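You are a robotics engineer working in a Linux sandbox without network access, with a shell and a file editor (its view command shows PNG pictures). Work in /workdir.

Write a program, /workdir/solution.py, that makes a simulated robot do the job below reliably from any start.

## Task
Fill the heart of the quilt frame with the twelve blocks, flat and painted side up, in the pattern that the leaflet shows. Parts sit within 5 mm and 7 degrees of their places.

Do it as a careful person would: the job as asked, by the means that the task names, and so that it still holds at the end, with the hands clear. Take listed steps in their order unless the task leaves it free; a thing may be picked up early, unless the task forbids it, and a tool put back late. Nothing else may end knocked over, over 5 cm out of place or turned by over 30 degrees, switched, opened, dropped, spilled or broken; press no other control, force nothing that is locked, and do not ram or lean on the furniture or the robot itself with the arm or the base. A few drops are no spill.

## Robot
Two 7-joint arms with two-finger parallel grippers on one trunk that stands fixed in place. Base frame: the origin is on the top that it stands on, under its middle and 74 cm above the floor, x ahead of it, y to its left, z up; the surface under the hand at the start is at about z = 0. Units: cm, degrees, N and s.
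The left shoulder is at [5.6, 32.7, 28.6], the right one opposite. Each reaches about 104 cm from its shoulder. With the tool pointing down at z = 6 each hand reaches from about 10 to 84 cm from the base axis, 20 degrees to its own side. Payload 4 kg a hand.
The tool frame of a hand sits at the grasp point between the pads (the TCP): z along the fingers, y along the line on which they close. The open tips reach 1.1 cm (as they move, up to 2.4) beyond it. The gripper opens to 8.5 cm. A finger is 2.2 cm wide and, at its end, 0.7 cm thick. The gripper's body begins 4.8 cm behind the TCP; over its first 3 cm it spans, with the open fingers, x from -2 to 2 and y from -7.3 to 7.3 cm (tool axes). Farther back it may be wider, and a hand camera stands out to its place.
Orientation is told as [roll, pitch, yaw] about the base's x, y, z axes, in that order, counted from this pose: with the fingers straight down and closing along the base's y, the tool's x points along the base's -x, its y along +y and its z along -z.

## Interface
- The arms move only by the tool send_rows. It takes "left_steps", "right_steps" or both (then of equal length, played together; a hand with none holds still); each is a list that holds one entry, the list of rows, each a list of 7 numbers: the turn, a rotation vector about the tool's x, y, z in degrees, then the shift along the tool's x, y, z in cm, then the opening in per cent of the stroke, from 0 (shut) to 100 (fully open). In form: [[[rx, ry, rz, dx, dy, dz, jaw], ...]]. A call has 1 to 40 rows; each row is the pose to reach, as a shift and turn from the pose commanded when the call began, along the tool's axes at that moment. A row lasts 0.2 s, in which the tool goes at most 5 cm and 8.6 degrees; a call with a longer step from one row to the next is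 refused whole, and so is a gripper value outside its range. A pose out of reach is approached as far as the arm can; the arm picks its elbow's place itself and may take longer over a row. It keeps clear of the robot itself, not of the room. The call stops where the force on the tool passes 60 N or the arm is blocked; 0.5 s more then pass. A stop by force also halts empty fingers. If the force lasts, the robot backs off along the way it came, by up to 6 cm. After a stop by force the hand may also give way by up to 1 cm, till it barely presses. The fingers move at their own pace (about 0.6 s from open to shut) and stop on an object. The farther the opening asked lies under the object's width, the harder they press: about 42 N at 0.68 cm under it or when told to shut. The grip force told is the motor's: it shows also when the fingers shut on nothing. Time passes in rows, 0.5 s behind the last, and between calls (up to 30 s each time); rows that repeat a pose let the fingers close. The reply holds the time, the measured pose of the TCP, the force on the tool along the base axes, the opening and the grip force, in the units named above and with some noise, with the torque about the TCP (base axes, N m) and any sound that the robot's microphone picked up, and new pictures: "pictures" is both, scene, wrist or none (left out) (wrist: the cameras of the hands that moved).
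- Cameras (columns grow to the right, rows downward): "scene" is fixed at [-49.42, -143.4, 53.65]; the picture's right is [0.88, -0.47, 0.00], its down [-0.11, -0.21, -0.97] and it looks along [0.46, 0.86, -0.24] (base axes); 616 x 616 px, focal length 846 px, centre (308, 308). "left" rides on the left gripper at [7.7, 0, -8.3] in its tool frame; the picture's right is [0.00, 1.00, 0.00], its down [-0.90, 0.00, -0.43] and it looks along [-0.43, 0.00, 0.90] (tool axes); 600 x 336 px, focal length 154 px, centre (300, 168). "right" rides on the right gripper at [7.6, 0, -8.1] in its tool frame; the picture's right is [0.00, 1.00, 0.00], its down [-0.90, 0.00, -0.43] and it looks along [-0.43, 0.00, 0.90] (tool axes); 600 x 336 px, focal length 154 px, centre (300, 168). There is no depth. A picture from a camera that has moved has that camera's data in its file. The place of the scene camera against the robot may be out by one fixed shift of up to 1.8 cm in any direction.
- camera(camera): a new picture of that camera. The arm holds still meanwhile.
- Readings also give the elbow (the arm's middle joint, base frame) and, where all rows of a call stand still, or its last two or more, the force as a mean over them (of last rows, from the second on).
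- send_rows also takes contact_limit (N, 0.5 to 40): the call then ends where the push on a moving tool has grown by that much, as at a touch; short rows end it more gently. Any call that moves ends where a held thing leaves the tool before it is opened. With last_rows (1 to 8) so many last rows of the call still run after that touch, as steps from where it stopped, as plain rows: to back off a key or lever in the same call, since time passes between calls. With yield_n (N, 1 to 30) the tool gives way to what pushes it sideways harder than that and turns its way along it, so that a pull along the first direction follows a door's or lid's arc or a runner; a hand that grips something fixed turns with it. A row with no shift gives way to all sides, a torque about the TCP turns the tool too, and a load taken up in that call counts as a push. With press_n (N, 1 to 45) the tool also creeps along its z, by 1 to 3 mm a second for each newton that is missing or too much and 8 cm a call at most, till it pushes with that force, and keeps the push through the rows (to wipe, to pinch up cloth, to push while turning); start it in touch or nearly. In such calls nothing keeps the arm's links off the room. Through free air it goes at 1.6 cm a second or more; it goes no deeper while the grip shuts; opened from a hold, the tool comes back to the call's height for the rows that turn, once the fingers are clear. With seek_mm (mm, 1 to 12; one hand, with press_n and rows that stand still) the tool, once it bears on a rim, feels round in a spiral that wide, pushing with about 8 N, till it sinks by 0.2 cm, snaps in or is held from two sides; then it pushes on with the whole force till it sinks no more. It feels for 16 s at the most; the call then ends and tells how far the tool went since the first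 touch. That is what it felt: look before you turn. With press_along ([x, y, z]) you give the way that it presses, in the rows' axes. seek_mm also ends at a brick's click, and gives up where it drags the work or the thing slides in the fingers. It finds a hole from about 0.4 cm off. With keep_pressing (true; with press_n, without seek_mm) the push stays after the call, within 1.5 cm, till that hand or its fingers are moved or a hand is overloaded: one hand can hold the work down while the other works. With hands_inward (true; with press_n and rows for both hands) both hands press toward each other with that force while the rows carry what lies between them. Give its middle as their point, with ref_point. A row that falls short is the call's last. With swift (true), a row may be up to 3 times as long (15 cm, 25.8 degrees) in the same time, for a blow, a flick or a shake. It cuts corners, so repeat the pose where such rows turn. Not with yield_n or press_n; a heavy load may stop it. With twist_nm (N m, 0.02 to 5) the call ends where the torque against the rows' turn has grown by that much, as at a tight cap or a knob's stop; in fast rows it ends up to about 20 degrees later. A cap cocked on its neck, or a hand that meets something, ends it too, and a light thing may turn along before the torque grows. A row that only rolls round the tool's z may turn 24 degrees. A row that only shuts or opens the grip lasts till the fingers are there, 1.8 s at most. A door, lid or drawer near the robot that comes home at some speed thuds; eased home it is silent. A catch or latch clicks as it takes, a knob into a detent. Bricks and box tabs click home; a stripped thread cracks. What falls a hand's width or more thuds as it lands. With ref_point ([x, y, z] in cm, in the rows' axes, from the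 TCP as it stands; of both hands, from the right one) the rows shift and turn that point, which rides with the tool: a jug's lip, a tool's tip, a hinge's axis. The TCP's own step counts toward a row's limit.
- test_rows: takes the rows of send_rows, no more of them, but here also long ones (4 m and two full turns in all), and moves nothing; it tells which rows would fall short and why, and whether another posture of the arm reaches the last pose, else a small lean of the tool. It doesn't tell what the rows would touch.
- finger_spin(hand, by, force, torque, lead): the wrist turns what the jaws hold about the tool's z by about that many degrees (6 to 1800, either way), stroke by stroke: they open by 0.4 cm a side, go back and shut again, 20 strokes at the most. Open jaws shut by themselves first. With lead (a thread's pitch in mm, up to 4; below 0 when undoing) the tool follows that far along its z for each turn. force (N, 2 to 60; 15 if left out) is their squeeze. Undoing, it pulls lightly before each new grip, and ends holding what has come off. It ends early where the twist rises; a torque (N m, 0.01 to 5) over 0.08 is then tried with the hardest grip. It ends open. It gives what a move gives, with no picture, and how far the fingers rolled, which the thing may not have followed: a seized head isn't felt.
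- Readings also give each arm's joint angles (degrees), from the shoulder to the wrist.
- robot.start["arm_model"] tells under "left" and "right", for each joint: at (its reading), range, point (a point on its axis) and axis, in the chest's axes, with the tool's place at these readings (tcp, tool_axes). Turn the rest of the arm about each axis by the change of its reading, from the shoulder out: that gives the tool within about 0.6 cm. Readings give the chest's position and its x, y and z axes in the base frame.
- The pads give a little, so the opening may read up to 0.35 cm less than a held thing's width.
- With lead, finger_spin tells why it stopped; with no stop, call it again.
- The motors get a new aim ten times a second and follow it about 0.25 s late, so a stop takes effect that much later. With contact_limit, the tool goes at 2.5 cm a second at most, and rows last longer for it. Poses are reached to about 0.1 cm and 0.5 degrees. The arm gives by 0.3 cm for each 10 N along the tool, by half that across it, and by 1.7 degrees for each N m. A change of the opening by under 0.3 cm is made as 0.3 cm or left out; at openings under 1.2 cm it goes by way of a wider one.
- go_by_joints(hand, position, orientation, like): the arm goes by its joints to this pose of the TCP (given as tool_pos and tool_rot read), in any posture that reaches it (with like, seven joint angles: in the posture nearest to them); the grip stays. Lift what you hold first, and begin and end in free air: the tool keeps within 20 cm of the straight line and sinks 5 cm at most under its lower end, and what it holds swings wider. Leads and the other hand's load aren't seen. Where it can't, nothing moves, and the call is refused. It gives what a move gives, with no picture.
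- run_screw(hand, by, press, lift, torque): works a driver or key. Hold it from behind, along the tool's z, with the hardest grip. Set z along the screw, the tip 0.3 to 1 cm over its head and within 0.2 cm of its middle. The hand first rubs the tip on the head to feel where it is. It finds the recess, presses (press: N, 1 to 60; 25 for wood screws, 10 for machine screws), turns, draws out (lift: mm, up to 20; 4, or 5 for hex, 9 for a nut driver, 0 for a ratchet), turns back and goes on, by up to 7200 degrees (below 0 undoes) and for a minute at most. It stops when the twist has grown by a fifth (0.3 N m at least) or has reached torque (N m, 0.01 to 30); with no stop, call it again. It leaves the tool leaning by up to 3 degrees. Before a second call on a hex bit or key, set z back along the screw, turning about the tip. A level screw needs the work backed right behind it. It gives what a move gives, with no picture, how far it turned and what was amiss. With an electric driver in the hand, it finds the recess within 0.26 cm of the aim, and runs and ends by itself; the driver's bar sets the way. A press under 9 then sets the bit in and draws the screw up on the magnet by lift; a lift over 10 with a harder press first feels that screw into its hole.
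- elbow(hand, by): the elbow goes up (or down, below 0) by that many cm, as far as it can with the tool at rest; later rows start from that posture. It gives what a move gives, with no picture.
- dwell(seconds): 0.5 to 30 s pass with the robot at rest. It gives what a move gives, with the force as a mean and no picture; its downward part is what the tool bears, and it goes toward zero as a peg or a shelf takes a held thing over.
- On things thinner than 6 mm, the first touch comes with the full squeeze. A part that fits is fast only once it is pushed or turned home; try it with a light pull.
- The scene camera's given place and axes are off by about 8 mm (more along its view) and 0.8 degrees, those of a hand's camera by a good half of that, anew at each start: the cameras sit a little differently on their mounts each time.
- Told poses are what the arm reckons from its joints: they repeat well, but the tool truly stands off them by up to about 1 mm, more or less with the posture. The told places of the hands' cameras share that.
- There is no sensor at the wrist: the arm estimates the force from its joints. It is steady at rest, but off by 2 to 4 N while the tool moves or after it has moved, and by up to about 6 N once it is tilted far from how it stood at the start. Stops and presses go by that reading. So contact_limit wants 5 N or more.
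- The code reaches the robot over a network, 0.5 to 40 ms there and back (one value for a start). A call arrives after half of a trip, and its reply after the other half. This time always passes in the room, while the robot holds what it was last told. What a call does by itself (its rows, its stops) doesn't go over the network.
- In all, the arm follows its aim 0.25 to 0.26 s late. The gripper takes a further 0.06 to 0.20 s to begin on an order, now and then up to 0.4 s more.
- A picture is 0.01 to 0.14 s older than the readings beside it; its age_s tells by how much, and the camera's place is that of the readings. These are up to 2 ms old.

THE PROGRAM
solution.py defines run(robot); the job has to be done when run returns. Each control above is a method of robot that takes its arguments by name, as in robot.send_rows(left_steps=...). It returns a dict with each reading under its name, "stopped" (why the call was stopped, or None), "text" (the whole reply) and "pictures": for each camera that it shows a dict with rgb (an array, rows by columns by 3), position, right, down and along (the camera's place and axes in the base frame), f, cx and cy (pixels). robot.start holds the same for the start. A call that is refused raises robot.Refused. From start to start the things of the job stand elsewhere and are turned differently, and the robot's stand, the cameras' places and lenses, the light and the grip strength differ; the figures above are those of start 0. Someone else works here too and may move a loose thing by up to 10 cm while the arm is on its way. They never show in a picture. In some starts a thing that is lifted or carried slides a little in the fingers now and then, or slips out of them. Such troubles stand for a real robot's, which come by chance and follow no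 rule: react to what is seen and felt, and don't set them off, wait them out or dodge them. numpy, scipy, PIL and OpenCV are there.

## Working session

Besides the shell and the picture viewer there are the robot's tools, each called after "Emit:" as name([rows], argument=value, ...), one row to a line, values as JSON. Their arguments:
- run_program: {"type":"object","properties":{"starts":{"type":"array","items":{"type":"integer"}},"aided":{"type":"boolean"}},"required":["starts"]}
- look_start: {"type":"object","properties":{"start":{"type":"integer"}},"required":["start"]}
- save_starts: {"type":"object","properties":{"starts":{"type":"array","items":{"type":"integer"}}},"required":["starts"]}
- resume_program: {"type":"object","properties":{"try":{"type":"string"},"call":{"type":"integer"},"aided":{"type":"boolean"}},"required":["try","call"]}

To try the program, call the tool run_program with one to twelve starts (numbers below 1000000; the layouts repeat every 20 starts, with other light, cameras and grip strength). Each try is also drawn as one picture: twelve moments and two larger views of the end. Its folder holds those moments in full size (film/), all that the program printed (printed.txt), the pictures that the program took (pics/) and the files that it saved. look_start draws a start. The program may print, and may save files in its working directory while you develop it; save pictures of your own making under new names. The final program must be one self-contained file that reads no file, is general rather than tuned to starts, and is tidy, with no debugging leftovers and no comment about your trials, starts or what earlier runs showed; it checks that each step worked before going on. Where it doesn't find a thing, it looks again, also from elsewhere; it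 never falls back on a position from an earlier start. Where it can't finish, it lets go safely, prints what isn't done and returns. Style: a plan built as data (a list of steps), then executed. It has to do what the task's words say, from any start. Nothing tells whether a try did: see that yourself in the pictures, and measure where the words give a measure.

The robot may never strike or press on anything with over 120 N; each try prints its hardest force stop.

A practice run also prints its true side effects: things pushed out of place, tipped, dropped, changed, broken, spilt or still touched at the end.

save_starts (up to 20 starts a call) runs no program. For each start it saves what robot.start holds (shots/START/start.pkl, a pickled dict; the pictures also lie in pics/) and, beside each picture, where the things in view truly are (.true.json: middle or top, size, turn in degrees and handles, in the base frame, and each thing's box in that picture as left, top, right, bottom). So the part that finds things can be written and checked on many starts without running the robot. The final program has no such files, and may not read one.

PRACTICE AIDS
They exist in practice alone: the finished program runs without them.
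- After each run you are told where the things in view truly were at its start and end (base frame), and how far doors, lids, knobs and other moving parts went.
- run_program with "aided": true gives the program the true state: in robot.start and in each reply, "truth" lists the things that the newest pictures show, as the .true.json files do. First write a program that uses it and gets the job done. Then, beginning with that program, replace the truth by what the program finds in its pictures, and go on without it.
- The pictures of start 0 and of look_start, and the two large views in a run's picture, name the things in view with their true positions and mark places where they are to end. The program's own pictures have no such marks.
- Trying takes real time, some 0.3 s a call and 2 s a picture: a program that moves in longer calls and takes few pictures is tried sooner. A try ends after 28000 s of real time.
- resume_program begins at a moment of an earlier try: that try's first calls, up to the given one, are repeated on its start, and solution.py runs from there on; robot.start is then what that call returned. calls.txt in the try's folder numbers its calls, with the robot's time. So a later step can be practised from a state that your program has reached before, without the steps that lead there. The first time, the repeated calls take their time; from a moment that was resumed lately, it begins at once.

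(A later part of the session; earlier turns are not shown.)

```bash
cd /workdir && cat src/g_survey.py src/f_grips.py
```

```text
# ---------------------------------------------------------------- what lies where

@dataclass(eq=False)
class Block:
    """A block that lies flat on the table."""
    kind: Kind
    place: np.ndarray
    grain: float = np.inf       # of the picture that showed it


@dataclass(eq=False)
class Stray:
    """A block that may lie anyhow near a spot."""
    kind: Kind
    spot: np.ndarray


class Survey:
    """What is known of the table, and the looking that keeps it up to date."""

    def __init__(self, room, arms):
        self.room, self.arms = room, arms
        self.overviews = [arm.first_view for arm in arms]
        self.loose = []
        self.strays = []
        self.lost = []          # strays that have been looked for in vain
        self.laid = {}          # for each filled slot, its block's place in the frame
        self.bare = np.zeros(MAP.shape[:2], bool)       # where the table has been seen bare

    def look_at(self, spot, height, arms, earlier=(), slant=0):
        """Take a picture from about slant cm beside a spot, if possible with the hand turned otherwise than for the earlier ones."""
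        ways = np.array(list(itertools.product(range(0, 360, 45), (-10, -2, 6, 14), (-16, -8, 0, 8, 16))))
        goals = [pose(*spot, height, yaw=yaw) @ pose(ahead, aside) @ DOWN for yaw, ahead, aside in ways]
        askew = 0.8 * (ways[:, 1] - 4) ** 2 + (0.4 + 0.1 * slant) * (ways[:, 2] - slant) ** 2
        for view in earlier:
            askew += 8 * np.maximum(80 - abs((ways[:, 0] - numbers(view.tool @ DOWN)[5] + 180) % 360 - 180), 0)
        choices = []
        for arm in arms:
            which, joints, costs = arm.options(goals)
            choices += zip(costs + askew[which] + 0.4 * effort(joints, arm.joints), itertools.repeat(arm), joints)
        for _, arm, joints in sorted(choices, key=lambda choice: choice[0])[:60:10]:
            with suppress(NoWay):
                arm.travel(joints)
                return arm.look()
        raise NoWay("no hand gets over that spot")

    # -------- the room and the cameras

    def find_furniture(self, views):
        self.room.corner = find_corner(views)
        self.room.leaflets = find_leaflets(views, self.room.corner)
        if self.room.frame is None:
            self.room.frame = find_frame(views, self.room.bodies())
        trace("room", self.room.corner, [numbers(l)[[0, 1, 5]] for l in self.room.leaflets], None if self.room.frame is None else numbers(self.room.frame)[[0, 1, 5]], len(self.loose))

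    def size_up_room(self):
        """Find the walls, the leaflets and the frame, and a place for each arm to wait in."""
        self.find_furniture(self.overviews)
        for arm in self.arms:
            arm.choose_home()

    def calibrate_camera(self, arm):
        """Look at the same things from several sides, and work out how the hand's camera sits on its mount."""
        base = arm.chain.shoulder[:2]
        middle = np.array([35.0, 0.0]) if self.room.frame is None else self.room.frame[:2, 3]
        outward = unit(middle - base)
        reach = np.clip(np.linalg.norm(middle - base) - 6, 36, 52)
        views = []
        for farther, aside, height in ((-10, 0, 21), (2, 11, 16), (2, -11, 16), (8, 0, 19), (-8, -12, 15), (-8, 12, 15), (14, 8, 17)):
            with suppress(NoWay):
                views.append(self.look_at(base + outward * (reach + farther) + outward[::-1] * [-aside, aside], height, [arm], views[-2:]))
                self.overviews.append(views[-1])
                self.find_furniture(self.overviews)
                if len(views) >= 3 and all([self.refine_camera(arm, views) for _ in range(3)][1:]):
                    return
        raise Trouble(f"the {arm.side} camera's pictures don't agree")

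    def refine_camera(self, arm, views):
        sightings = [seen for view in views for seen in find_blocks(view, self.room.bodies())]
        for view in views if self.room.frame is not None else []:
            if apart(view.eye, self.room.frame) < 35:
                seen = fit(view, FRAME, self.room.frame, (1, 1, 1, 1, 1, 3), view.hidden(self.room.bodies()[1:]), WIDE)
                if seen.agreement > 0.7 and seen.edges.sought > 60:
                    seen.place = level(seen.place, 0)
                    sightings.append(seen)
        groups = gather(sightings, 2.2 if arm.camera.calibrated else 3.5)
        doubt = calibrate(arm.camera, groups)
        arm.camera.calibrated = doubt.max() < 0.15
        for group in groups:
            if group[0].shape is FRAME:
                self.room.frame = group[0].place
        trace("calibrated", arm.side, numbers(arm.camera.error), doubt, [(g[0].shape is FRAME, len(g)) for g in groups if g[0].shape is FRAME], len(groups))
        return arm.camera.calibrated

    def take_stock(self):
        """Go through the pictures again with the calibrated cameras."""
        self.room.doubt = 0.2
        self.size_up_room()
        if all(self.sight_frame(view) is None for view in reversed(self.overviews)):
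            self.find_frame_again()
        for view in self.overviews:
            self.take_in(view)

    # -------- the frame and the blocks in it

    def leaflets(self):
        return [leaflet_corners(foot) for foot in self.room.leaflets]

    def loads(self):
        return [carried(arm.load.block(arm.tool), arm.load.kind.corners) for arm in self.arms if arm.load]

    def sight_frame(self, view):
        """The frame's pose as this picture has it, which takes out what the arm is off by in this posture; or None."""
        if self.room.frame is None:
            return None
        laid = [carried(self.room.frame @ place, slot.kind.corners) for slot, place in self.laid.items()]
        hidden = view.hidden(self.leaflets() + self.loads() + laid)
        for reaches in (NEAR, WIDE):
            seen = fit(view, FRAME, self.room.frame, (0.5, 0.5, 0.1, 0.1, 0.1, 2), hidden, reaches)
            trace("frame", numbers(between(self.room.frame, seen.place)), "doubt", seen.doubt[[0, 1, 5]], "agree %.2f" % seen.agreement, seen.edges.sought)
            if seen.agreement > 0.65 and seen.doubt[:2].max() < 0.09:
                self.room.frame = level(seen.place, 0)
                return seen.place
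        return None

    def find_frame_again(self):
        """Look for the frame from higher up, around where it last was."""
        near = np.array([35.0, 0.0]) if self.room.frame is None else self.room.frame[:2, 3]
        views = []
        for shift in ((0, 0), (0, 10), (0, -10), (-10, 0), (0, 35), (0, -35), (0, 60)):
            with suppress(NoWay):
                views.append(self.look_at(near + shift, 20, self.arms, views[-1:]))
                if (frame := find_frame(views, self.leaflets() + self.loads())) is not None:
                    self.room.frame = frame
                if self.sight_frame(views[-1]) is not None:
                    return
        raise Trouble("the frame is not to be seen")

    def check_laid(self, view, frame):
        """Measure the blocks in the frame and take those that lie amiss for strays; give the slots that are seen to be right."""
        hidden, right = view.hidden(self.loads()), []
        for slot, place in list(self.laid.items()):
            seen = fit(view, slot.kind, frame @ place, (0.15, 0.15, 0.02, 0.05, 0.05, 2), hidden, (2.5, 1.5))
            if seen.grain > 0.16 or seen.edges.sought < 20:
                continue
            new = level(between(frame, seen.place), FLOOR + THICK)
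            trace("   laid", slot.name, (numbers(new) - numbers(slot.place))[[0, 1]], "yaw %.1f" % numbers(between(slot.place, new))[5], "change", (numbers(new) - numbers(place))[[0, 1, 5]], "agree %.2f" % seen.agreement, seen.edges.sought, "doubt %.3f" % seen.doubt[:2].max())
            if seen.agreement > 0.7 and seen.doubt[:2].max() < 0.04:
                self.laid[slot] = new
                right.append(slot)
            if seen.agreement < 0.45 or not slot.holds(self.laid[slot]):
                self.distrust(slot)
        return [slot for slot in right if slot in self.laid]

    def distrust(self, slot):
        trace("DISTRUST", slot.name)
        self.strays.append(Stray(slot.kind, (self.room.frame @ self.laid.pop(slot))[:2, 3]))

    def inspect(self):
        """Look at the heart from several sides till every block has been seen to lie right; tell whether all do."""
        unseen, views = set(SLOTS), []
        while unseen and len(views) < 5 and not self.strays:
            spot = np.mean([(self.room.frame @ slot.place)[:2, 3] for slot in unseen], 0)
            views.append(self.look_at(spot, 13, self.arms, views[-2:]))
            if (frame := self.sight_frame(views[-1])) is None:
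                self.find_frame_again()
            else:
                unseen -= set(self.check_laid(views[-1], frame))
        for slot in unseen if not self.strays else ():
            self.distrust(slot)
        return not self.strays

    # -------- the blocks on the table

    def take_in(self, view):
        """Bring the list of loose blocks and the map of the bare table up to date."""
        bodies = self.room.bodies() + self.loads()
        self.bare |= view.chart("table", 0, bodies) > 0.5
        table = view.colours["table"] & ~view.hidden(bodies)

        def gone(block):
            column, row = np.round(view.pixels(block.place[:3, 3])).astype(int)
            patch = table[max(row - 1, 0):max(row + 2, 0), max(column - 1, 0):max(column + 2, 0)]
            return view.grain(block.place[:3, 3]) < 0.3 and patch.sum() > 7

        self.loose = [block for block in self.loose if not gone(block)]
        for seen in find_blocks(view, bodies):
            known = [block for block in self.loose if apart(block.place, seen.place) < 2.2]
            if all(seen.grain < 1.3 * block.grain or apart(block.place, seen.place) > 1 for block in known):
                self.loose = [block for block in self.loose if block not in known] + [Block(seen.shape, seen.place, seen.grain)]

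    def look_again(self, arm, block):
        """Look at a block from over it; give it as it now lies, or None if it is no longer there as it was."""
        view = arm.look()
        self.take_in(view)
        kind, hidden = block.kind, view.hidden(self.room.bodies())
        found = [other for other in self.loose if other.kind is kind and apart(other.place, block.place) < 1.2]
        self.loose = [other for other in self.loose if other not in found]
        guess = kind.like(found[0].place, block.place) if found else block.place
        seen = fit(view, kind, guess, (0.3, 0.3, 0.02, 0.01, 0.01, 4), hidden)
        change = numbers(between(block.place, seen.place))
        trace("block", kind.name, numbers(seen.place)[[0, 1, 5]], "off", change[[0, 1, 5]], "agree %.2f" % seen.agreement, seen.edges.sought, "doubt", seen.doubt[[0, 1, 5]])
        if seen.agreement < 0.65 or seen.doubt[:2].max() > 0.12:
            self.strays.append(Stray(kind, block.place[:2, 3]))
            return None
        self.loose.append(Block(kind, level(seen.place, THICK), seen.grain))
        return self.loose[-1] if abs(change[5]) < 8 else None

    def work_area(self):
        """The cells of the map where blocks may lie."""
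        beyond = MAP - self.room.corner
        area = (beyond[..., 0] > -80) & (beyond[..., 1] > -105) & (beyond.max(-1) < 0)
        return area & (self.room.distance(raised(MAP, 1.0)) > 0) & (self.room.height(raised(MAP, 3.0)) > 0)

    def find(self, kind):
        """The loose blocks of that kind; if none is known, look wherever the table hasn't been seen bare."""
        passed = np.zeros(MAP.shape[:2], bool)
        for count in range(14):
            if blocks := [block for block in self.loose if block.kind is kind]:
                return blocks
            unknown = self.work_area() & ~self.bare & ~passed
            spot = MAP.reshape(-1, 2)[np.argmax(cv2.GaussianBlur(unknown.astype(np.float32), (0, 0), 5 / CELL) * unknown)]
            passed |= np.linalg.norm(MAP - spot, axis=-1) < 11
            trace("search", kind.name, spot)
            with suppress(NoWay):
                self.take_in(self.look_at(spot, 17 + count % 3 * 2, self.arms))
        self.bare[:] = False
        raise Trouble(f"no {kind.name} block is to be seen")

    def relief(self, without=None):
        """The frame and the blocks that are known to lie flat."""
        frame = self.room.frame
        prisms = [(block.kind.lying(block.place), THICK, block.kind.colour, "wood") for block in self.loose if block is not without]
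        prisms += [(carried(frame, raised(BORDER, 0))[:, :2], RIM, "dark", "dark"), (carried(frame, raised(HEART, 0))[:, :2], FLOOR, "wood", "wood")]
        return Relief(prisms + [(slot.kind.lying(frame @ place), FLOOR + THICK, slot.kind.colour, "wood") for slot, place in self.laid.items()])

    def free_spots(self, radius, near, count):
        """Spots of bare table in the open, where both arms get to if possible, the handiest first."""
        free = self.bare & self.work_area() & (self.relief().level(MAP) == 0)
        for stray in self.strays:
            free &= np.linalg.norm(MAP - stray.spot, axis=-1) > 5
        width = cv2.distanceTransform(free.astype(np.uint8), cv2.DIST_L2, 5) * CELL
        costs = 0.3 * np.linalg.norm(MAP - near, axis=-1) + 4 * np.maximum(14 - self.room.distance(raised(MAP, 12.0)), 0)
        for arm in self.arms:
            costs += np.maximum(abs(np.linalg.norm(MAP - arm.chain.shoulder[:2], axis=-1) - 48) - 16, 0)
        costs = np.where(width > radius, costs + 3 * np.maximum(radius + 3 - width, 0), np.inf)
        spots = []
        while len(spots) < count and np.isfinite(costs.min()):
            spots.append(MAP.reshape(-1, 2)[np.argmin(costs)])
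            costs[np.linalg.norm(MAP - spots[-1], axis=-1) < 8] = np.inf
        return spots

    def lacks(self, kind):
        """Whether a block of that kind is not accounted for."""
        known = [*self.loose, *self.laid, *(arm.load for arm in self.arms if arm.load)]
        return sum(thing.kind is kind for thing in known) < sum(slot.kind is kind for slot in SLOTS)

    def recall_lost(self):
        self.strays += [stray for stray in self.lost if self.lacks(stray.kind)]
        self.lost = []

    def locate(self, stray):
        """Look at a stray from several sides; give its pose, or None if it lies flat on the table or is not there."""
        kind, views = stray.kind, []

        def refined(guess, bodies):
            sightings = fit_in_all(views, kind, guess, (0.5, 0.5, 0.5, 8, 8, 8), [view.hidden(bodies) for view in views], (5, 3, 1.5))
            shares = sorted(seen.agreement for seen in sightings)
            trace("   refined", numbers(guess), numbers(sightings[0].place), np.array(shares), sightings[0].doubt)
            return sightings[0].place if shares[-2] > 0.65 and sightings[0].doubt[:3].max() < 0.1 else None

        def flat(place):
            return place is not None and slope(place) < 6 and abs(place[2, 3] - THICK) < 0.35

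        def doubtful(block):
            return block.kind is kind and np.linalg.norm(block.place[:2, 3] - stray.spot) < STRAY_RANGE

        for height in (15, 14, 13):
            views.append(self.look_at(stray.spot, height, self.arms, views, slant=8))
            if np.linalg.norm(stray.spot - self.room.frame[:2, 3]) < 20:
                self.sight_frame(views[-1])
            self.take_in(views[-1])
            if len(views) > 1:
                self.loose = [block for block in self.loose if not doubtful(block) or flat(refined(block.place, self.room.bodies()))]
                if not self.lacks(kind):
                    return None
        rough = find_stray(kind, stray.spot, views, self.relief(), self.leaflets())
        if rough is None:
            return None
        place = refined(rough, self.leaflets()) if slope(rough) < 50 else None
        if flat(place):
            self.loose.append(Block(kind, level(place, THICK)))
            return None
        return rough if place is None else place


# ---------------------------------------------------------------- how to take a block and where to let it go

BITE = 0.55         # the fingers take only the top of a block, so that they stay above its neighbours in the frame
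SPARE = 1.4         # the fingers open this much wider than a block
TILTS = {0: 0, 10: 20, -10: 28, 20: 50, -20: 85, 30: 120, -30: 220, 42: 260}     # the hand's lean and its cost
LAYING_TILTS = (0, 10, -10, 20, -20, 30)


@dataclass(eq=False)
class Grip:
    kind: Kind
    place: np.ndarray       # of the tool, in the block's axes
    width: float
    cost: float

    def block(self, tool):
        return tool @ np.linalg.inv(self.place)

    def low(self, block):
        return block @ self.place

    def high(self, block):
        return lifted(block @ self.place, max(CRUISE + 0.6 - self.kind.lowest(block), 3))

    @property
    def bite(self):
        """How far the fingertips reach under the painted face."""
        return -carried(self.place, raised(rectangle(1.1, 1), FINGERTIP))[:, 2].min()

    def fits(self, block, relief):
        """Whether the open fingers stay above the things beside the block."""
        across = self.width / 2 + np.linspace(0.1, SPARE / 2 + 0.9, 5)
        tips = carried(self.low(block), np.array(list(itertools.product(
            np.linspace(-1.1, 1.1, 6), np.r_[across, -across], (FINGERTIP, FINGERTIP - 1.5)))))
        return (tips[:, 2] > relief.level(tips) + 0.05).all()


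def grips_of(kind, tilts=TILTS):
    """The ways to take a flat block across its width, with the hand leaning along its length."""
    grips = []
    shifts = (0, -2, 2) if np.sort(abs(kind.outline[:, 0]))[0] > 3.2 else (0,)
    for yaw, shift, tilt in itertools.product(range(0, 360, 90 if len(kind.turns) == 4 else 180), shifts, tilts):
        side = 1 if tilt >= 0 else -1
        lowest_corner = pose(yaw=yaw) @ pose(shift + side * 1.1 * np.exp(-abs(tilt) / 20), 0, -BITE, pitch=tilt)
        grips.append(Grip(kind, lowest_corner @ pose(-side * 1.1, 0, FINGERTIP) @ DOWN, kind.width, TILTS[tilt] + 15 * abs(shift)))
    return grips


def any_grips_of(kind, block, relief):
    """The ways to take a block by any two opposite faces, however it lies."""
    pairs = [(np.eye(4), kind.width), (pose(roll=90), THICK)] + [(pose(yaw=90), kind.width)] * (len(kind.turns) == 4)
    grips = []
    for (axes, width), pitch, yaw in itertools.product(pairs, range(0, 360, 15), (0, 180)):
        towards = pose(z=-THICK / 2) @ axes @ pose(pitch=pitch) @ pose(yaw=yaw)
        surface = 1 / abs(towards[:3, 2] / [abs(kind.outline[:, 0]).min(), kind.width / 2, THICK / 2]).max()
        lean = slope(block @ towards)
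        if lean < 70 and surface < 2.4:
            deepest_first = (Grip(kind, towards @ pose(z=surface - depth + FINGERTIP) @ DOWN, width, 0.03 * lean ** 2 + cost)
                             for depth, cost in ((1.0, 0), (0.7, 20), (0.45, 60)))
            grips += itertools.islice((grip for grip in deepest_first if grip.fits(block, relief)), 1)
    return grips


def attitudes_of(kind):
    """The ways to stand a block on the table. Each costs the more, the farther from flat the block then comes to rest."""
    attitudes = [(pose(), 0), (pose(roll=180), 2500)]
    for axis, side, angle in itertools.product(("roll", "pitch"), (1, -1), (25, 45, 55, 65, 75, 92, 105)):
        lean = pose(**{axis: side * angle})
        corners = carried(lean, kind.corners - kind.middle)
        falls_back = corners[np.argmin(corners[:, 2]), :2] @ unit(lean[:2, 2]) > 0.2
        if falls_back:
            attitudes.append((lean, 0.12 * angle ** 2 if angle < 90 else 10 * angle))
    return [(lifted(lean, -kind.lowest(lean)), cost) for lean, cost in attitudes]


@dataclass(eq=False)
class Move:
    """One arm takes a block with one grip, from a posture over it to a posture over the target."""
    arm: Arm
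    grip: Grip
    target: np.ndarray
    over_source: np.ndarray
    over_target: np.ndarray
    cost: float

    def has_way(self):
        arm, others = self.arm, self.arm.other.body(self.arm.other.home)
        return arm.route(arm.joints, self.over_source, others) and arm.route(self.over_source, self.over_target, others, self.grip)


def moves_of(arms, grips, source, targets, extra_costs=None):
    """The ways to bring a block from the source to one of the targets with one of the grips, the easiest first."""
    moves = []
    for arm in arms:
        taken, over_source, source_cost = arm.options([g.high(source) for g in grips], [g.low(source) for g in grips])
        source_cost = source_cost + 0.15 * effort(over_source, arm.joints)
        pairs = [(i, j) for i in np.unique(taken) for j, target in enumerate(targets) if slope(grips[i].low(target) @ DOWN) < 65]
        left, over_target, target_cost = arm.options([grips[i].high(targets[j]) for i, j in pairs], [grips[i].low(targets[j]) for i, j in pairs])
        for pair in np.unique(left):
            i, j = pairs[pair]
            firsts, lasts = over_source[taken == i], over_target[left == pair]
            costs = source_cost[taken == i, None] + target_cost[left == pair] + 0.5 * effort(firsts[:, None], lasts)
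            a, b = np.unravel_index(np.argmin(costs), costs.shape)
            cost = costs[a, b] + grips[i].cost + (extra_costs[j] if extra_costs else 0)
            moves.append(Move(arm, grips[i], targets[j], firsts[a], lasts[b], cost))
    return sorted(moves, key=lambda move: move.cost)


def touching(point, tool):
    """The pose, turned like the tool, in which the shut fingertips rest on a level face around the point."""
    tips = raised(rectangle(1.1, 0.7), SHUT_FINGERTIP) @ tool[:3, :3].T
    bearing = np.average(tips, 0, np.exp((tips[:, 2].min() - tips[:, 2]) / 0.1))
    return pose(*(point - [*bearing[:2], tips[:, 2].min()] - tool[:3, 3])) @ tool


def way_in(slot, laid, eagerness):
    """Two places in the frame: where a block sinks clear of the laid blocks, and where it then sinks clear of the rim.

    The laid blocks stand higher than the rim, so between the two the block can push them aside. With more eagerness
    it keeps farther from both.
    """
    shifts = np.stack(np.meshgrid(*[np.linspace(-0.9, 0.9, 91)] * 2), -1).reshape(-1, 2)
    off, outline = np.linalg.norm(shifts, axis=1), slot.kind.lying(slot.place)
    to_blocks, to_rim = (np.min([separation(outline, other, shifts) for other in others] + [np.ones(len(shifts))], 0)
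                         for others in (laid, sides_of(HEART)[..., :2]))
    first = np.minimum(to_blocks, 0.45 * eagerness) - 0.2 * off
    second = np.minimum(to_rim, 0.25 * eagerness) - 0.25 * off + 0.15 * np.minimum(to_blocks, 0.05)
    return [pose(*shifts[np.argmax(score)]) @ slot.place for score in (first, second)]
```

```bash
cd /workdir && cat src/d_arm.py src/e_motion.py src/z_dev.py
```

```text
# ---------------------------------------------------------------- the arms

FINGERTIP = 2.35    # beyond the TCP, at the openings used here
SHUT_FINGERTIP = 2.39
JAW = 0.0852        # the opening for each per cent of the stroke
# Balls that cover an arm: (from joint, to joint, share of the way, shift along the first joint's axis, radius).
LINK_BALLS = np.array(
    [(1, 3, 0.0, s, 5.0) for s in (-2.3, 2.3)] + [(1, 3, t, 0, r) for t, r in ((.2, 5.8), (.35, 5.2), (.5, 4.9), (.65, 5.2), (.8, 5.8))]
    + [(3, 5, 0.0, s, 5.0) for s in (-2.3, 2.3)] + [(3, 5, t, 0, r) for t, r in ((.25, 5.5), (.45, 4.7), (.63, 4.1), (.8, 4.4))]
    + [(5, 6, 0.0, s, 4.1) for s in (-1.8, 1.8)])
# Balls that cover a hand, its camera and its half-open fingers: tool x, y, z and radius.
HAND_BALLS = np.array(
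    [(0, 0, -26, 4.5), (0, 0, -22, 4.1), (0, 0, -18, 4.1), (0, 0, -14.5, 4.1), (0, 0, -11, 4.1), (-4, 0, -10, 2.3)]
    + [(x, side * y, z, r) for x, y, z, r in [(8.2, 1.0, -9.7, 2.4), (5.5, 3.0, -15.1, 2.4), (0, 4.2, -7.0, 2.4),
                                              (0, 4.4, -3.5, 2.3), (0, 3.2, -0.6, 1.4), (0, 2.5, 1.3, 1.1)] for side in (-1, 1)])
RADII = np.r_[LINK_BALLS[:, 4], HAND_BALLS[:, 3]]
UPPER_ARM, BEYOND_FOREARM, BUT_FINGERS = slice(7), slice(13, None), slice(-4)


def twists(matrices):
    """The z, y, z Euler angles of rotation matrices, with the middle one positive."""
    m = matrices
    return np.stack([np.arctan2(m[:, 1, 2], m[:, 0, 2]), np.arccos(np.clip(m[:, 2, 2], -1, 1)),
                     np.arctan2(m[:, 2, 1], -m[:, 2, 0])], 1)


class Chain:
    """The kinematics of one arm, for many postures at once."""

    def __init__(self, model, chest):
        self.at = np.array(model["at"], float)
        self.low, self.high = np.array(model["range"], float).T
        self.points = np.array(model["point"]) + chest
        self.axes = unit(np.array(model["axis"], float))
        self.cross = np.array([np.cross(np.eye(3), axis) for axis in self.axes])
        self.tool = pose(*(np.array(model["tcp"]) + chest))
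        self.tool[:3, :3] = Rotation.from_matrix(np.array(model["tool_axes"]).T).as_matrix()
        upright, points, axes = (part[0] for part in self.forward(np.zeros(7)))
        self.upright = upright[:3, :3]
        self.signs = np.sign(axes[:, 1] + axes[:, 2])
        self.shoulder = np.r_[points[0, :2], points[1, 2]]
        self.upper, self.fore, self.hand = np.diff([*points[[1, 3, 5], 2], upright[2, 3]])
        self.column = np.array([(*self.shoulder[:2], z, 5.2) for z in np.linspace(1, self.shoulder[2] - 5, 6)])

    def forward(self, joints):
        """Tool poses, and a point on each joint's axis with that axis."""
        angle = np.radians(np.atleast_2d(joints) - self.at)[:, :, None, None]
        turns = np.eye(3) + np.sin(angle) * self.cross + (1 - np.cos(angle)) * (self.cross @ self.cross)
        moved = np.tile(np.eye(4), (len(angle), 1, 1))
        points, axes = [], []
        for i in range(7):
            points.append(moved[:, :3, :3] @ self.points[i] + moved[:, :3, 3])
            axes.append(moved[:, :3, :3] @ self.axes[i])
            moved[:, :3, :3] = moved[:, :3, :3] @ turns[:, i]
            moved[:, :3, 3] = points[-1] - moved[:, :3, :3] @ self.points[i]
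        return moved @ self.tool, np.stack(points, 1), np.stack(axes, 1)

    def follow(self, joints, goals):
        """The nearest postures that reach the goals, as rows would find them, and which of them do."""
        joints = np.array(joints, float, ndmin=2)
        for _ in range(5):
            tools, points, axes = self.forward(joints)
            miss = np.c_[goals[..., :3, 3] - tools[:, :3, 3],
                         15 * np.cross(tools[:, :3, :3], goals[..., :3, :3], axis=-2).sum(2)]
            rates = np.concatenate([np.cross(axes, tools[:, None, :3, 3] - points), 30 * axes], 2)
            step = rates @ np.linalg.solve(rates.transpose(0, 2, 1) @ rates + 0.05 * np.eye(6), miss[:, :, None])
            joints += np.clip(np.degrees(step[:, :, 0]), -20, 20)
        return joints, np.linalg.norm(miss, axis=1) < 0.05

    def postures(self, goals, swivels=range(-90, 91, 15)):
        """Postures for each goal, with the elbow swung to either side: the goals' indices and the joints."""
        goals = np.reshape(goals, (-1, 4, 4))
        wrist = goals[:, :3, 3] - self.hand * goals[:, :3, 2] - self.shoulder
        cosine = ((wrist ** 2).sum(1) - self.upper ** 2 - self.fore ** 2) / (2 * self.upper * self.fore)
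        which = np.repeat(np.flatnonzero(abs(cosine) < 0.97), len(swivels))
        swivel = np.radians(np.resize(swivels, len(which)))[:, None]
        bend, ahead = np.arccos(cosine[which])[:, None], unit(wrist[which])
        aside = unit(np.cross([0, 0, 1], ahead))
        hinge = np.cos(swivel) * aside + np.sin(swivel) * np.cross(ahead, aside)
        rise = np.arctan2(self.fore * np.sin(bend), self.upper + self.fore * np.cos(bend))
        links = [np.cos(a) * ahead + np.sin(a) * np.cross(ahead, hinge) for a in (rise, rise - bend)]
        upper, fore = (np.stack([np.cross(hinge, link), hinge, link], 2) for link in links)
        angles = np.degrees(np.c_[twists(upper), bend, twists(fore.transpose(0, 2, 1) @ goals[which, :3, :3] @ self.upright.T)])
        angles = np.r_[angles, angles * [1, -1, 1, 1, 1, 1, 1] + [180, 0, 180, 0, 0, 0, 0]]
        which, joints = np.tile(which, 2), (angles * self.signs + 180) % 360 - 180
        keep = self.slack(joints) > 0
        joints, reached = self.follow(joints[keep], goals[which[keep]])
        reached &= self.slack(joints) > 3
        return which[keep][reached], joints[reached]

    def slack(self, joints):
        """How far the postures are from the nearest joint limit."""
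        return np.minimum(joints - self.low, self.high - joints).min(-1)

    def balls(self, joints):
        """The centres of the balls that cover the arm in each posture, and the tool's poses."""
        tools, points, axes = self.forward(joints)
        first, second = LINK_BALLS[:, :2].T.astype(int)
        share, shift = LINK_BALLS[:, 2:3], LINK_BALLS[:, 3:4]
        links = points[:, first] * (1 - share) + points[:, second] * share + axes[:, first] * shift
        hand = HAND_BALLS[:, :3] @ tools[:, :3, :3].transpose(0, 2, 1) + tools[:, None, :3, 3]
        return np.concatenate([links, hand], 1), tools


def box_distance(points, middle, half):
    beyond = abs(points - middle) - half
    return np.linalg.norm(np.maximum(beyond, 0), axis=-1) + np.minimum(beyond.max(-1), 0)


def ball_distance(centres, balls):
    """From each centre to the nearest surface of the balls (x, y, z, radius)."""
    return (cdist(centres.reshape(-1, 3), balls[:, :3]) - balls[:, 3]).min(1).reshape(centres.shape[:-1])


class Room:
    """The things that the arms have to keep clear of, as the pictures show them."""
    # The rail on the left wall and its two pegs, as boxes (middle, half sizes) from the table's corner.
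    RAIL = [((-50, -1, 46), (31, 1, 4.3)), ((-28.6, -5, 46.3), (1.4, 5.5, 1.3)), ((-70.8, -5, 46.3), (1.8, 6, 1.5))]
    MAST_FOOT = ((-1, 0, 5), (9.5, 4.6, 5.5))
    MAST = np.array([(-0.33 * up, 0, 10 + up, 3.0) for up in range(0, 80, 4)])
    BEHIND = -18        # nothing is known of the room behind this x
    TABLE_DEPTH = 78    # from the back wall, but for a margin
    CLUTTER = 2.6       # no loose thing on the table is higher

    def __init__(self):
        self.corner, self.leaflets, self.frame = None, [], None
        self.doubt = 1.0

    def bodies(self):
        """The convex things that can hide a block."""
        frame = [] if self.frame is None else [carried(self.frame, FRAME.corners)]
        return frame + [leaflet_corners(foot) for foot in self.leaflets]

    def distance(self, points):
        """To the walls, the rail, the leaflets and the robot's mast."""
        distances = [(self.corner - points[..., :2]).min(-1), points[..., 0] - self.BEHIND]
        distances += [box_distance(points - np.r_[self.corner, 0], *box) for box in self.RAIL]
        for foot in self.leaflets:
            x, y, z = np.moveaxis(carried(np.linalg.inv(foot), points), -1, 0)
            face = (z * SHEET_LEAN - x * SHEET_HEIGHT) / np.hypot(SHEET_LEAN, SHEET_HEIGHT)
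            beyond = np.stack([np.max([face, z - SHEET_HEIGHT, x - SHEET_DEPTH], 0), abs(y) - SHEET_WIDTH / 2], -1)
            distances.append(np.linalg.norm(np.maximum(beyond, 0), axis=-1) + np.minimum(beyond.max(-1), 0))
        return np.min([np.min(distances, 0) - self.doubt, box_distance(points, *self.MAST_FOOT),
                       ball_distance(points, self.MAST)], 0)

    def on_table(self, points):
        beyond = points[..., :2] - self.corner
        return (beyond[..., 0] > -self.TABLE_DEPTH) & (beyond.max(-1) < 0)

    def height(self, points):
        """Over the things that lie on the table."""
        height = points[..., 2] - self.CLUTTER
        if self.frame is None:
            return height
        return np.minimum(height, box_distance(carried(np.linalg.inv(self.frame), points), 0, [*BORDER[2], RIM]))


MARGIN = 2.0        # to everything, on the way
CRUISE = 5.1        # the hand and its load stay above this level on the way
EFFORT = np.array([1, 1, 0.7, 0.8, 0.4, 0.5, 0.25])
# Detours are sought by shifting the tool and by nudging the joints.
SHIFTS = np.array(list(itertools.product((-6, 0, 6), (-6, 0, 6), (0, 3, 9))))
NUDGES = np.random.default_rng(0).normal(size=(130, 7)) * [35, 16, 35, 14, 0, 0, 0]


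def effort(first, second):
    return np.linalg.norm((first - second) * EFFORT, axis=-1)


def swung(joints):
    """How far the elbow is swung to the side."""
    return np.minimum(abs(joints[:, 2]), 180 - abs(joints[:, 2])) * abs(np.sin(np.radians(joints[:, 1])))


def ends_of(tools, load):
    """The corners of the fingertips and of the block between them, for each pose of the tool."""
    ends = raised(rectangle(1.1, 3.2), FINGERTIP)
    if load:
        ends = np.r_[ends, carried(load.block(np.eye(4)), load.kind.corners)]
    return ends @ tools[:, :3, :3].transpose(0, 2, 1) + tools[:, None, :3, 3]


class Arm:
    """One arm with its hand and camera: where it may go, and the calls that take it there.

    One arm works at a time; the other waits in its home posture.
    """

    def __init__(self, robot, side, room):
        self.robot, self.side, self.room = robot, side, room
        self.chain = Chain(robot.start["arm_model"][side], np.array(robot.start["chest position"]))
        self.other = None
        self.load = None        # the grip on the block in the fingers
        self.jaw = 100.0
        self.note(robot.start)
        self.aim = self.tool    # the pose last commanded
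        self.home = self.joints
        self.camera = Camera(between(self.tool, told_place(robot.start["pictures"][side])))
        self.first_view = View(robot.start["pictures"][side], self.camera, self.opening)
        self.stops = self.postures_over(range(12, 60, 10), range(-72, 80, 12), (13, 25))

    # -------- planning

    def postures_over(self, *grid):
        return self.chain.postures([pose(*spot) @ DOWN for spot in itertools.product(*grid)], range(-75, 76, 25))[1]

    def body(self, joints):
        """Balls (x, y, z, radius) that cover the arm and its column in that posture."""
        return np.r_[self.chain.column, np.c_[self.chain.balls(joints)[0][0], RADII]]

    def clearance(self, joints, others, load=None):
        """For each posture: the least gap to the room and the other balls, and the lowest level of fingers and load."""
        centres, tools = self.chain.balls(joints)
        gaps = np.minimum(self.room.distance(centres), ball_distance(centres, others) - 1) - RADII
        gaps[:, BUT_FINGERS] = np.minimum(gaps, self.room.height(centres) - RADII)[:, BUT_FINGERS]
        hand = centres[:, BEYOND_FOREARM]
        to_upper_arm = (np.linalg.norm(hand[:, :, None] - centres[:, None, UPPER_ARM], axis=-1) - RADII[UPPER_ARM]).min(2)
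        own = np.minimum(ball_distance(hand, self.chain.column), to_upper_arm) - RADII[BEYOND_FOREARM]
        ends = ends_of(tools, load)
        beside = np.minimum(self.room.distance(ends), ball_distance(ends, np.r_[others, self.chain.column]))
        return np.c_[gaps, own, beside].min(1), ends[..., 2].min(1)

    def passable(self, firsts, lasts, others, load=None, ends=None):
        """Whether the joints can go straight from the first postures to the last; near the way's ends, less room will do."""
        firsts, lasts = np.broadcast_arrays(np.atleast_2d(firsts), lasts)
        counts = (effort(firsts, lasts) / 2).astype(int) + 2
        joints = np.concatenate([np.linspace(a, b, n) for a, b, n in zip(firsts, lasts, counts)])
        gaps, levels = self.clearance(joints, others, load)
        least_gap, least_level = MARGIN, CRUISE
        if ends is not None:
            end_gaps, end_levels = self.clearance(ends, others, load)
            least_gap = np.minimum(MARGIN, (end_gaps + 0.03 * effort(joints[:, None], ends)).min(1))
            least_level = min(CRUISE, end_levels.min() - 0.1)
        return np.logical_and.reduceat((gaps > least_gap - 0.2) & (levels > least_level), np.cumsum(counts) - counts)

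    def attainable(self, joints):
        """Leave out postures that take a joint nearly all round, or the upper arm through the vertical where that is blocked."""
        upright = self.chain.shoulder + np.outer(np.arange(0, self.chain.upper, 3), [0, 0, 1])
        blocked = self.room.distance(upright).min() < RADII[UPPER_ARM].max() + 1 + MARGIN
        return (abs(joints - self.home)[:, [0, 2]].max(1) < 200) & ~(blocked & (joints[:, 1] * self.joints[1] < 0))

    def working_postures(self):
        low = self.stops[(swung(self.stops) < 30) & (self.chain.forward(self.stops)[0][:, 2, 3] < 15) & self.attainable(self.stops)]
        return low[self.clearance(low, self.other.chain.column)[0] > MARGIN]

    def choose_home(self):
        """Choose a posture that is little in the other arm's way, and from which this one gets to its work easily."""
        others = self.other.body(self.other.joints)
        y = self.chain.shoulder[1]
        homes = self.postures_over(range(4, 50, 9), y + np.sign(y) * np.arange(-12, 40, 10), (28, 42, 56))
        homes[:, 6] = self.joints[6]
        gap = self.clearance(homes, others)[0]
        homes, gap = (values[(gap > MARGIN) & self.attainable(homes)] for values in (homes, gap))
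        needed = self.other.chain.balls(self.other.working_postures())[0][:, ::2]
        crowding = [np.clip(8 - (ball_distance(needed, self.body(home)) - RADII[::2]).min(1), 0, 8).mean() for home in homes]
        costs = 300 * np.array(crowding) + 0.4 * effort(homes, self.joints) + 0.5 * swung(homes) + 8 * np.maximum(5 - gap, 0)
        costs += np.maximum(25 - self.chain.slack(homes), 0)
        best, working = np.argsort(costs)[:40], self.working_postures()
        for i in best:
            nearest = working[np.argsort(effort(working, homes[i]))[:12]]
            costs[i] -= 120 * np.sqrt(self.passable(homes[i], nearest, self.other.chain.column).mean())
        self.home = next((home for home in homes[np.argsort(costs)[:8]] if self.route(self.joints, home, others)), self.joints)

    def options(self, goals, *onward):
        """The postures at the goals from which rows get on to the onward poses: each one's goal, joints and cost."""
        others = self.other.body(self.other.home)
        which, joints = self.chain.postures(goals)
        gap, slack, later = self.clearance(joints, others)[0], self.chain.slack(joints), joints
        for poses in onward:
            later, reached = self.chain.follow(later, np.reshape(poses, (-1, 4, 4))[which])
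            gap = np.where(reached, np.minimum(gap, self.clearance(later, others)[0]), -1)
            slack = np.minimum(slack, self.chain.slack(later))
        cost = 14 * np.maximum(3.5 - gap, 0) ** 2 + 0.4 * np.maximum(18 - slack, 0) ** 2 + 0.3 * swung(joints)
        good = (gap > 0.6) & (slack > 5) & self.attainable(joints)
        return which[good], joints[good], cost[good]

    def route(self, start, goal, others, load=None):
        """Postures between which the joints can go straight from the start to the goal, or None."""
        def passable(firsts, lasts):
            return self.passable(firsts, lasts, others, load, np.array([start, goal]))

        def first_passable(ways):
            ways = ways[np.argsort(effort(ways[:, 1:], ways[:, :-1]).sum(1))[:200]]
            for some in np.split(ways, range(20, len(ways), 20)):
                for leg in range(ways.shape[1] - 1):
                    some = some[passable(some[:, leg], some[:, leg + 1])] if len(some) else some
                if len(some):
                    return list(some[0, 1:])
            return None

        def free_stops(near, count):
            tool = self.chain.forward(near)[0][0]
            nudged = near + NUDGES
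            moved = np.tile(tool, (len(nudged), 1, 1))
            moved[:, :3, 3] = self.chain.forward(nudged)[0][:, :3, 3]
            moved[:len(SHIFTS), :3, 3], nudged[:len(SHIFTS)] = tool[:3, 3] + SHIFTS, near
            beside, reached = self.chain.follow(nudged, moved)
            stops = np.r_[beside[reached], np.c_[self.stops[:, :6], np.full(len(self.stops), near[6])]]
            stops = stops[np.argsort(effort(stops, near))[:4 * count]]
            return stops[(self.clearance(stops, others, load)[0] > MARGIN) & (self.chain.slack(stops) > 3)][:count]

        def length(way):
            return effort(np.array([start, *way[:-1]]), way).sum()

        if self.clearance(goal, others, load)[0][0] < 0.3:
            return None
        if passable(start, goal)[0]:
            return [goal]
        outs, middles, ins = (free_stops(near, 120) for near in (start, (start + goal) / 2, goal))
        ways = [first_passable(np.array([(start, stop, goal) for stop in np.r_[outs, middles, ins]]).reshape(-1, 3, 7))]
        if len(outs) and len(ins) and not (ways[0] and length(ways[0]) < 1.3 * effort(start, goal) + 20):
            pairs = itertools.product(outs[passable(start, outs)], ins[passable(goal, ins)])
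            ways.append(first_passable(np.array([(start, *pair, goal) for pair in pairs]).reshape(-1, 4, 7)))
        return min((way for way in ways if way), key=length, default=None)

    def legs(self, start, goal):
        """The straight way of the joints between two postures, in parts along which the tool goes nearly straight too."""
        path = self.chain.forward(np.linspace(start, goal, 13))[0][:, :3, 3]
        bulge = np.linalg.norm(path - np.linspace(path[0], path[-1], 13), axis=1).max()
        if bulge < 12 and path[:, 2].min() > path[[0, -1], 2].min() - 3:
            return [goal]
        return self.legs(start, (start + goal) / 2) + self.legs((start + goal) / 2, goal)

    def reaches(self, goal):
        """Whether rows can take the tool to a goal nearby."""
        joints, reached = self.chain.follow(self.joints, goal)
        return reached[0] and self.chain.slack(joints)[0] > 1 and self.clearance(joints, self.other.body(self.other.joints))[0][0] > -0.5

    # -------- moving

    def note(self, reply):
        self.joints = np.array(reply[f"{self.side}_joint angles"], float)
        self.tool = pose(*reply[f"{self.side}_tool_pos"], *reply[f"{self.side}_tool_rot"]) @ DOWN
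        self.opening = reply[f"{self.side}_gripper_width"]

    def look(self):
        view = View(self.robot.camera(camera=self.side)["pictures"][self.side], self.camera, self.opening)
        self.tool = view.tool
        return view

    def order(self, goal, control, arguments):
        """Call a control that takes the tool to the goal; tell why it stopped early, or None.

        The robot may report a lost block only in the call after the one whose readings showed it; that call is made again.
        """
        for _ in range(2):
            try:
                reply = control(**arguments())
            except self.robot.Refused as refusal:
                raise NoWay(f"the {self.side} arm refuses a move: {refusal}") from None
            self.note(reply)
            stopped = reply["stopped"]
            self.aim = self.tool if stopped else goal
            if self.load and self.opening < self.load.width - 0.45:
                lost, self.load = self.load, None
                raise Slipped(lost.kind, lost.block(self.tool)[:2, 3])
            if not (stopped and "left the tool" in stopped):
                break
        return stopped

    def go_home(self):
        if effort(self.joints, self.home) > 12:
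            self.go(self.home)

    def travel(self, goal):
        """Go to a posture through free air, once the other arm is out of the way."""
        self.other.go_home()
        self.go(goal)

    def go(self, goal):
        self.rise()
        way = self.route(self.joints, goal, self.other.body(self.other.joints), self.load)
        if not way:
            raise NoWay(f"the {self.side} arm finds no free way")
        for joints in [joints for leg in zip([self.joints, *way], way) for joints in self.legs(*leg)]:
            aim = self.chain.forward(joints)[0][0]
            place = numbers(aim @ DOWN).tolist()
            arguments = dict(hand=self.side, position=place[:3], orientation=place[3:], like=joints.tolist())
            if stopped := self.order(aim, self.robot.go_by_joints, lambda: arguments):
                raise Trouble(stopped)

    def rise(self, spare=0.6):
        """Lift the fingers and their load to where they pass over everything on the table."""
        lack = CRUISE + spare - ends_of(self.aim[None], self.load)[..., 2].min()
        if lack > 0.5 and (stopped := self.steer(lifted(self.aim, lack), step=1.5)):
            raise Trouble(stopped)

    def steer(self, *goals, step=2.0, rest=0, **limits):
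        """Take the tool along straight lines through the goals; tell why it stopped early, or None."""
        def arguments():
            rows = [np.zeros(6)]
            for goal in goals:
                move = between(self.aim, goal)
                row = np.r_[Rotation.from_matrix(move[:3, :3]).as_rotvec(degrees=True), move[:3, 3]]
                count = int(max(np.linalg.norm((row - rows[-1])[:3]) / 5, np.linalg.norm((row - rows[-1])[3:]) / step)) + 1
                rows += list(np.linspace(rows[-1], row, count + 1)[1:])
            return {f"{self.side}_steps": [[[*row.tolist(), self.jaw] for row in rows[1:] + rows[-1:] * rest]], **limits}

        return self.order(goals[-1], self.robot.send_rows, arguments)

    def set_opening(self, opening):
        """Open or shut the fingers where the hand stands."""
        jaw = float(np.clip(opening / JAW, 0, 100))
        if jaw != self.jaw:
            self.jaw = jaw
            self.steer(self.aim, rest=3)


import pickle, time, traceback
np.set_printoptions(precision=2, suppress=True, linewidth=200)
_LOG, _T = [], []
def trace(*a):
    line = f"[{len(_LOG)}] " + " ".join(str(x) for x in a); _T.append(line)
    if globals().get("ECHO"): print(line)
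class _Rec:
    def __init__(s, robot): s.r = robot; s.start = robot.start; s.Refused = robot.Refused
    def __getattr__(s, name):
        def call(**kw):
            try: rep = getattr(s.r, name)(**kw)
            except s.Refused as e:
                _LOG.append((name, kw, str(e))); trace("REFUSED", name, str(e)[:200]); raise
            keep = dict(rep); keep["pictures"] = {k: {**p, "rgb": cv2.imencode(".png", p["rgb"])[1]} for k, p in rep.get("pictures", {}).items()}
            _LOG.append((name, kw, keep))
            if rep.get("stopped"): trace("STOPPED", name, rep["stopped"][:160])
            if name == "go_by_joints" and abs(np.array(rep[kw["hand"] + "_joint angles"]) - kw["like"]).max() > 4: trace("POSTURE OFF", np.array(rep[kw["hand"] + "_joint angles"]) - kw["like"])
            for line in rep.get("text", "").split("\n"):
                if any(w in line for w in ("sound", "thud", "short")): trace("TEXT", line[:160])
            return rep
        return call
_run = run
def run(robot):
    t0 = time.process_time()
    try: _run(_Rec(robot))
    except Exception: print(traceback.format_exc()[-700:])
    finally:
        pickle.dump((robot.start, _LOG), open("log.pkl", "wb")); open("trace.txt", "w").write("\n".join(_T) + "\n")
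        print("cpu %.0f" % (time.process_time() - t0))
```

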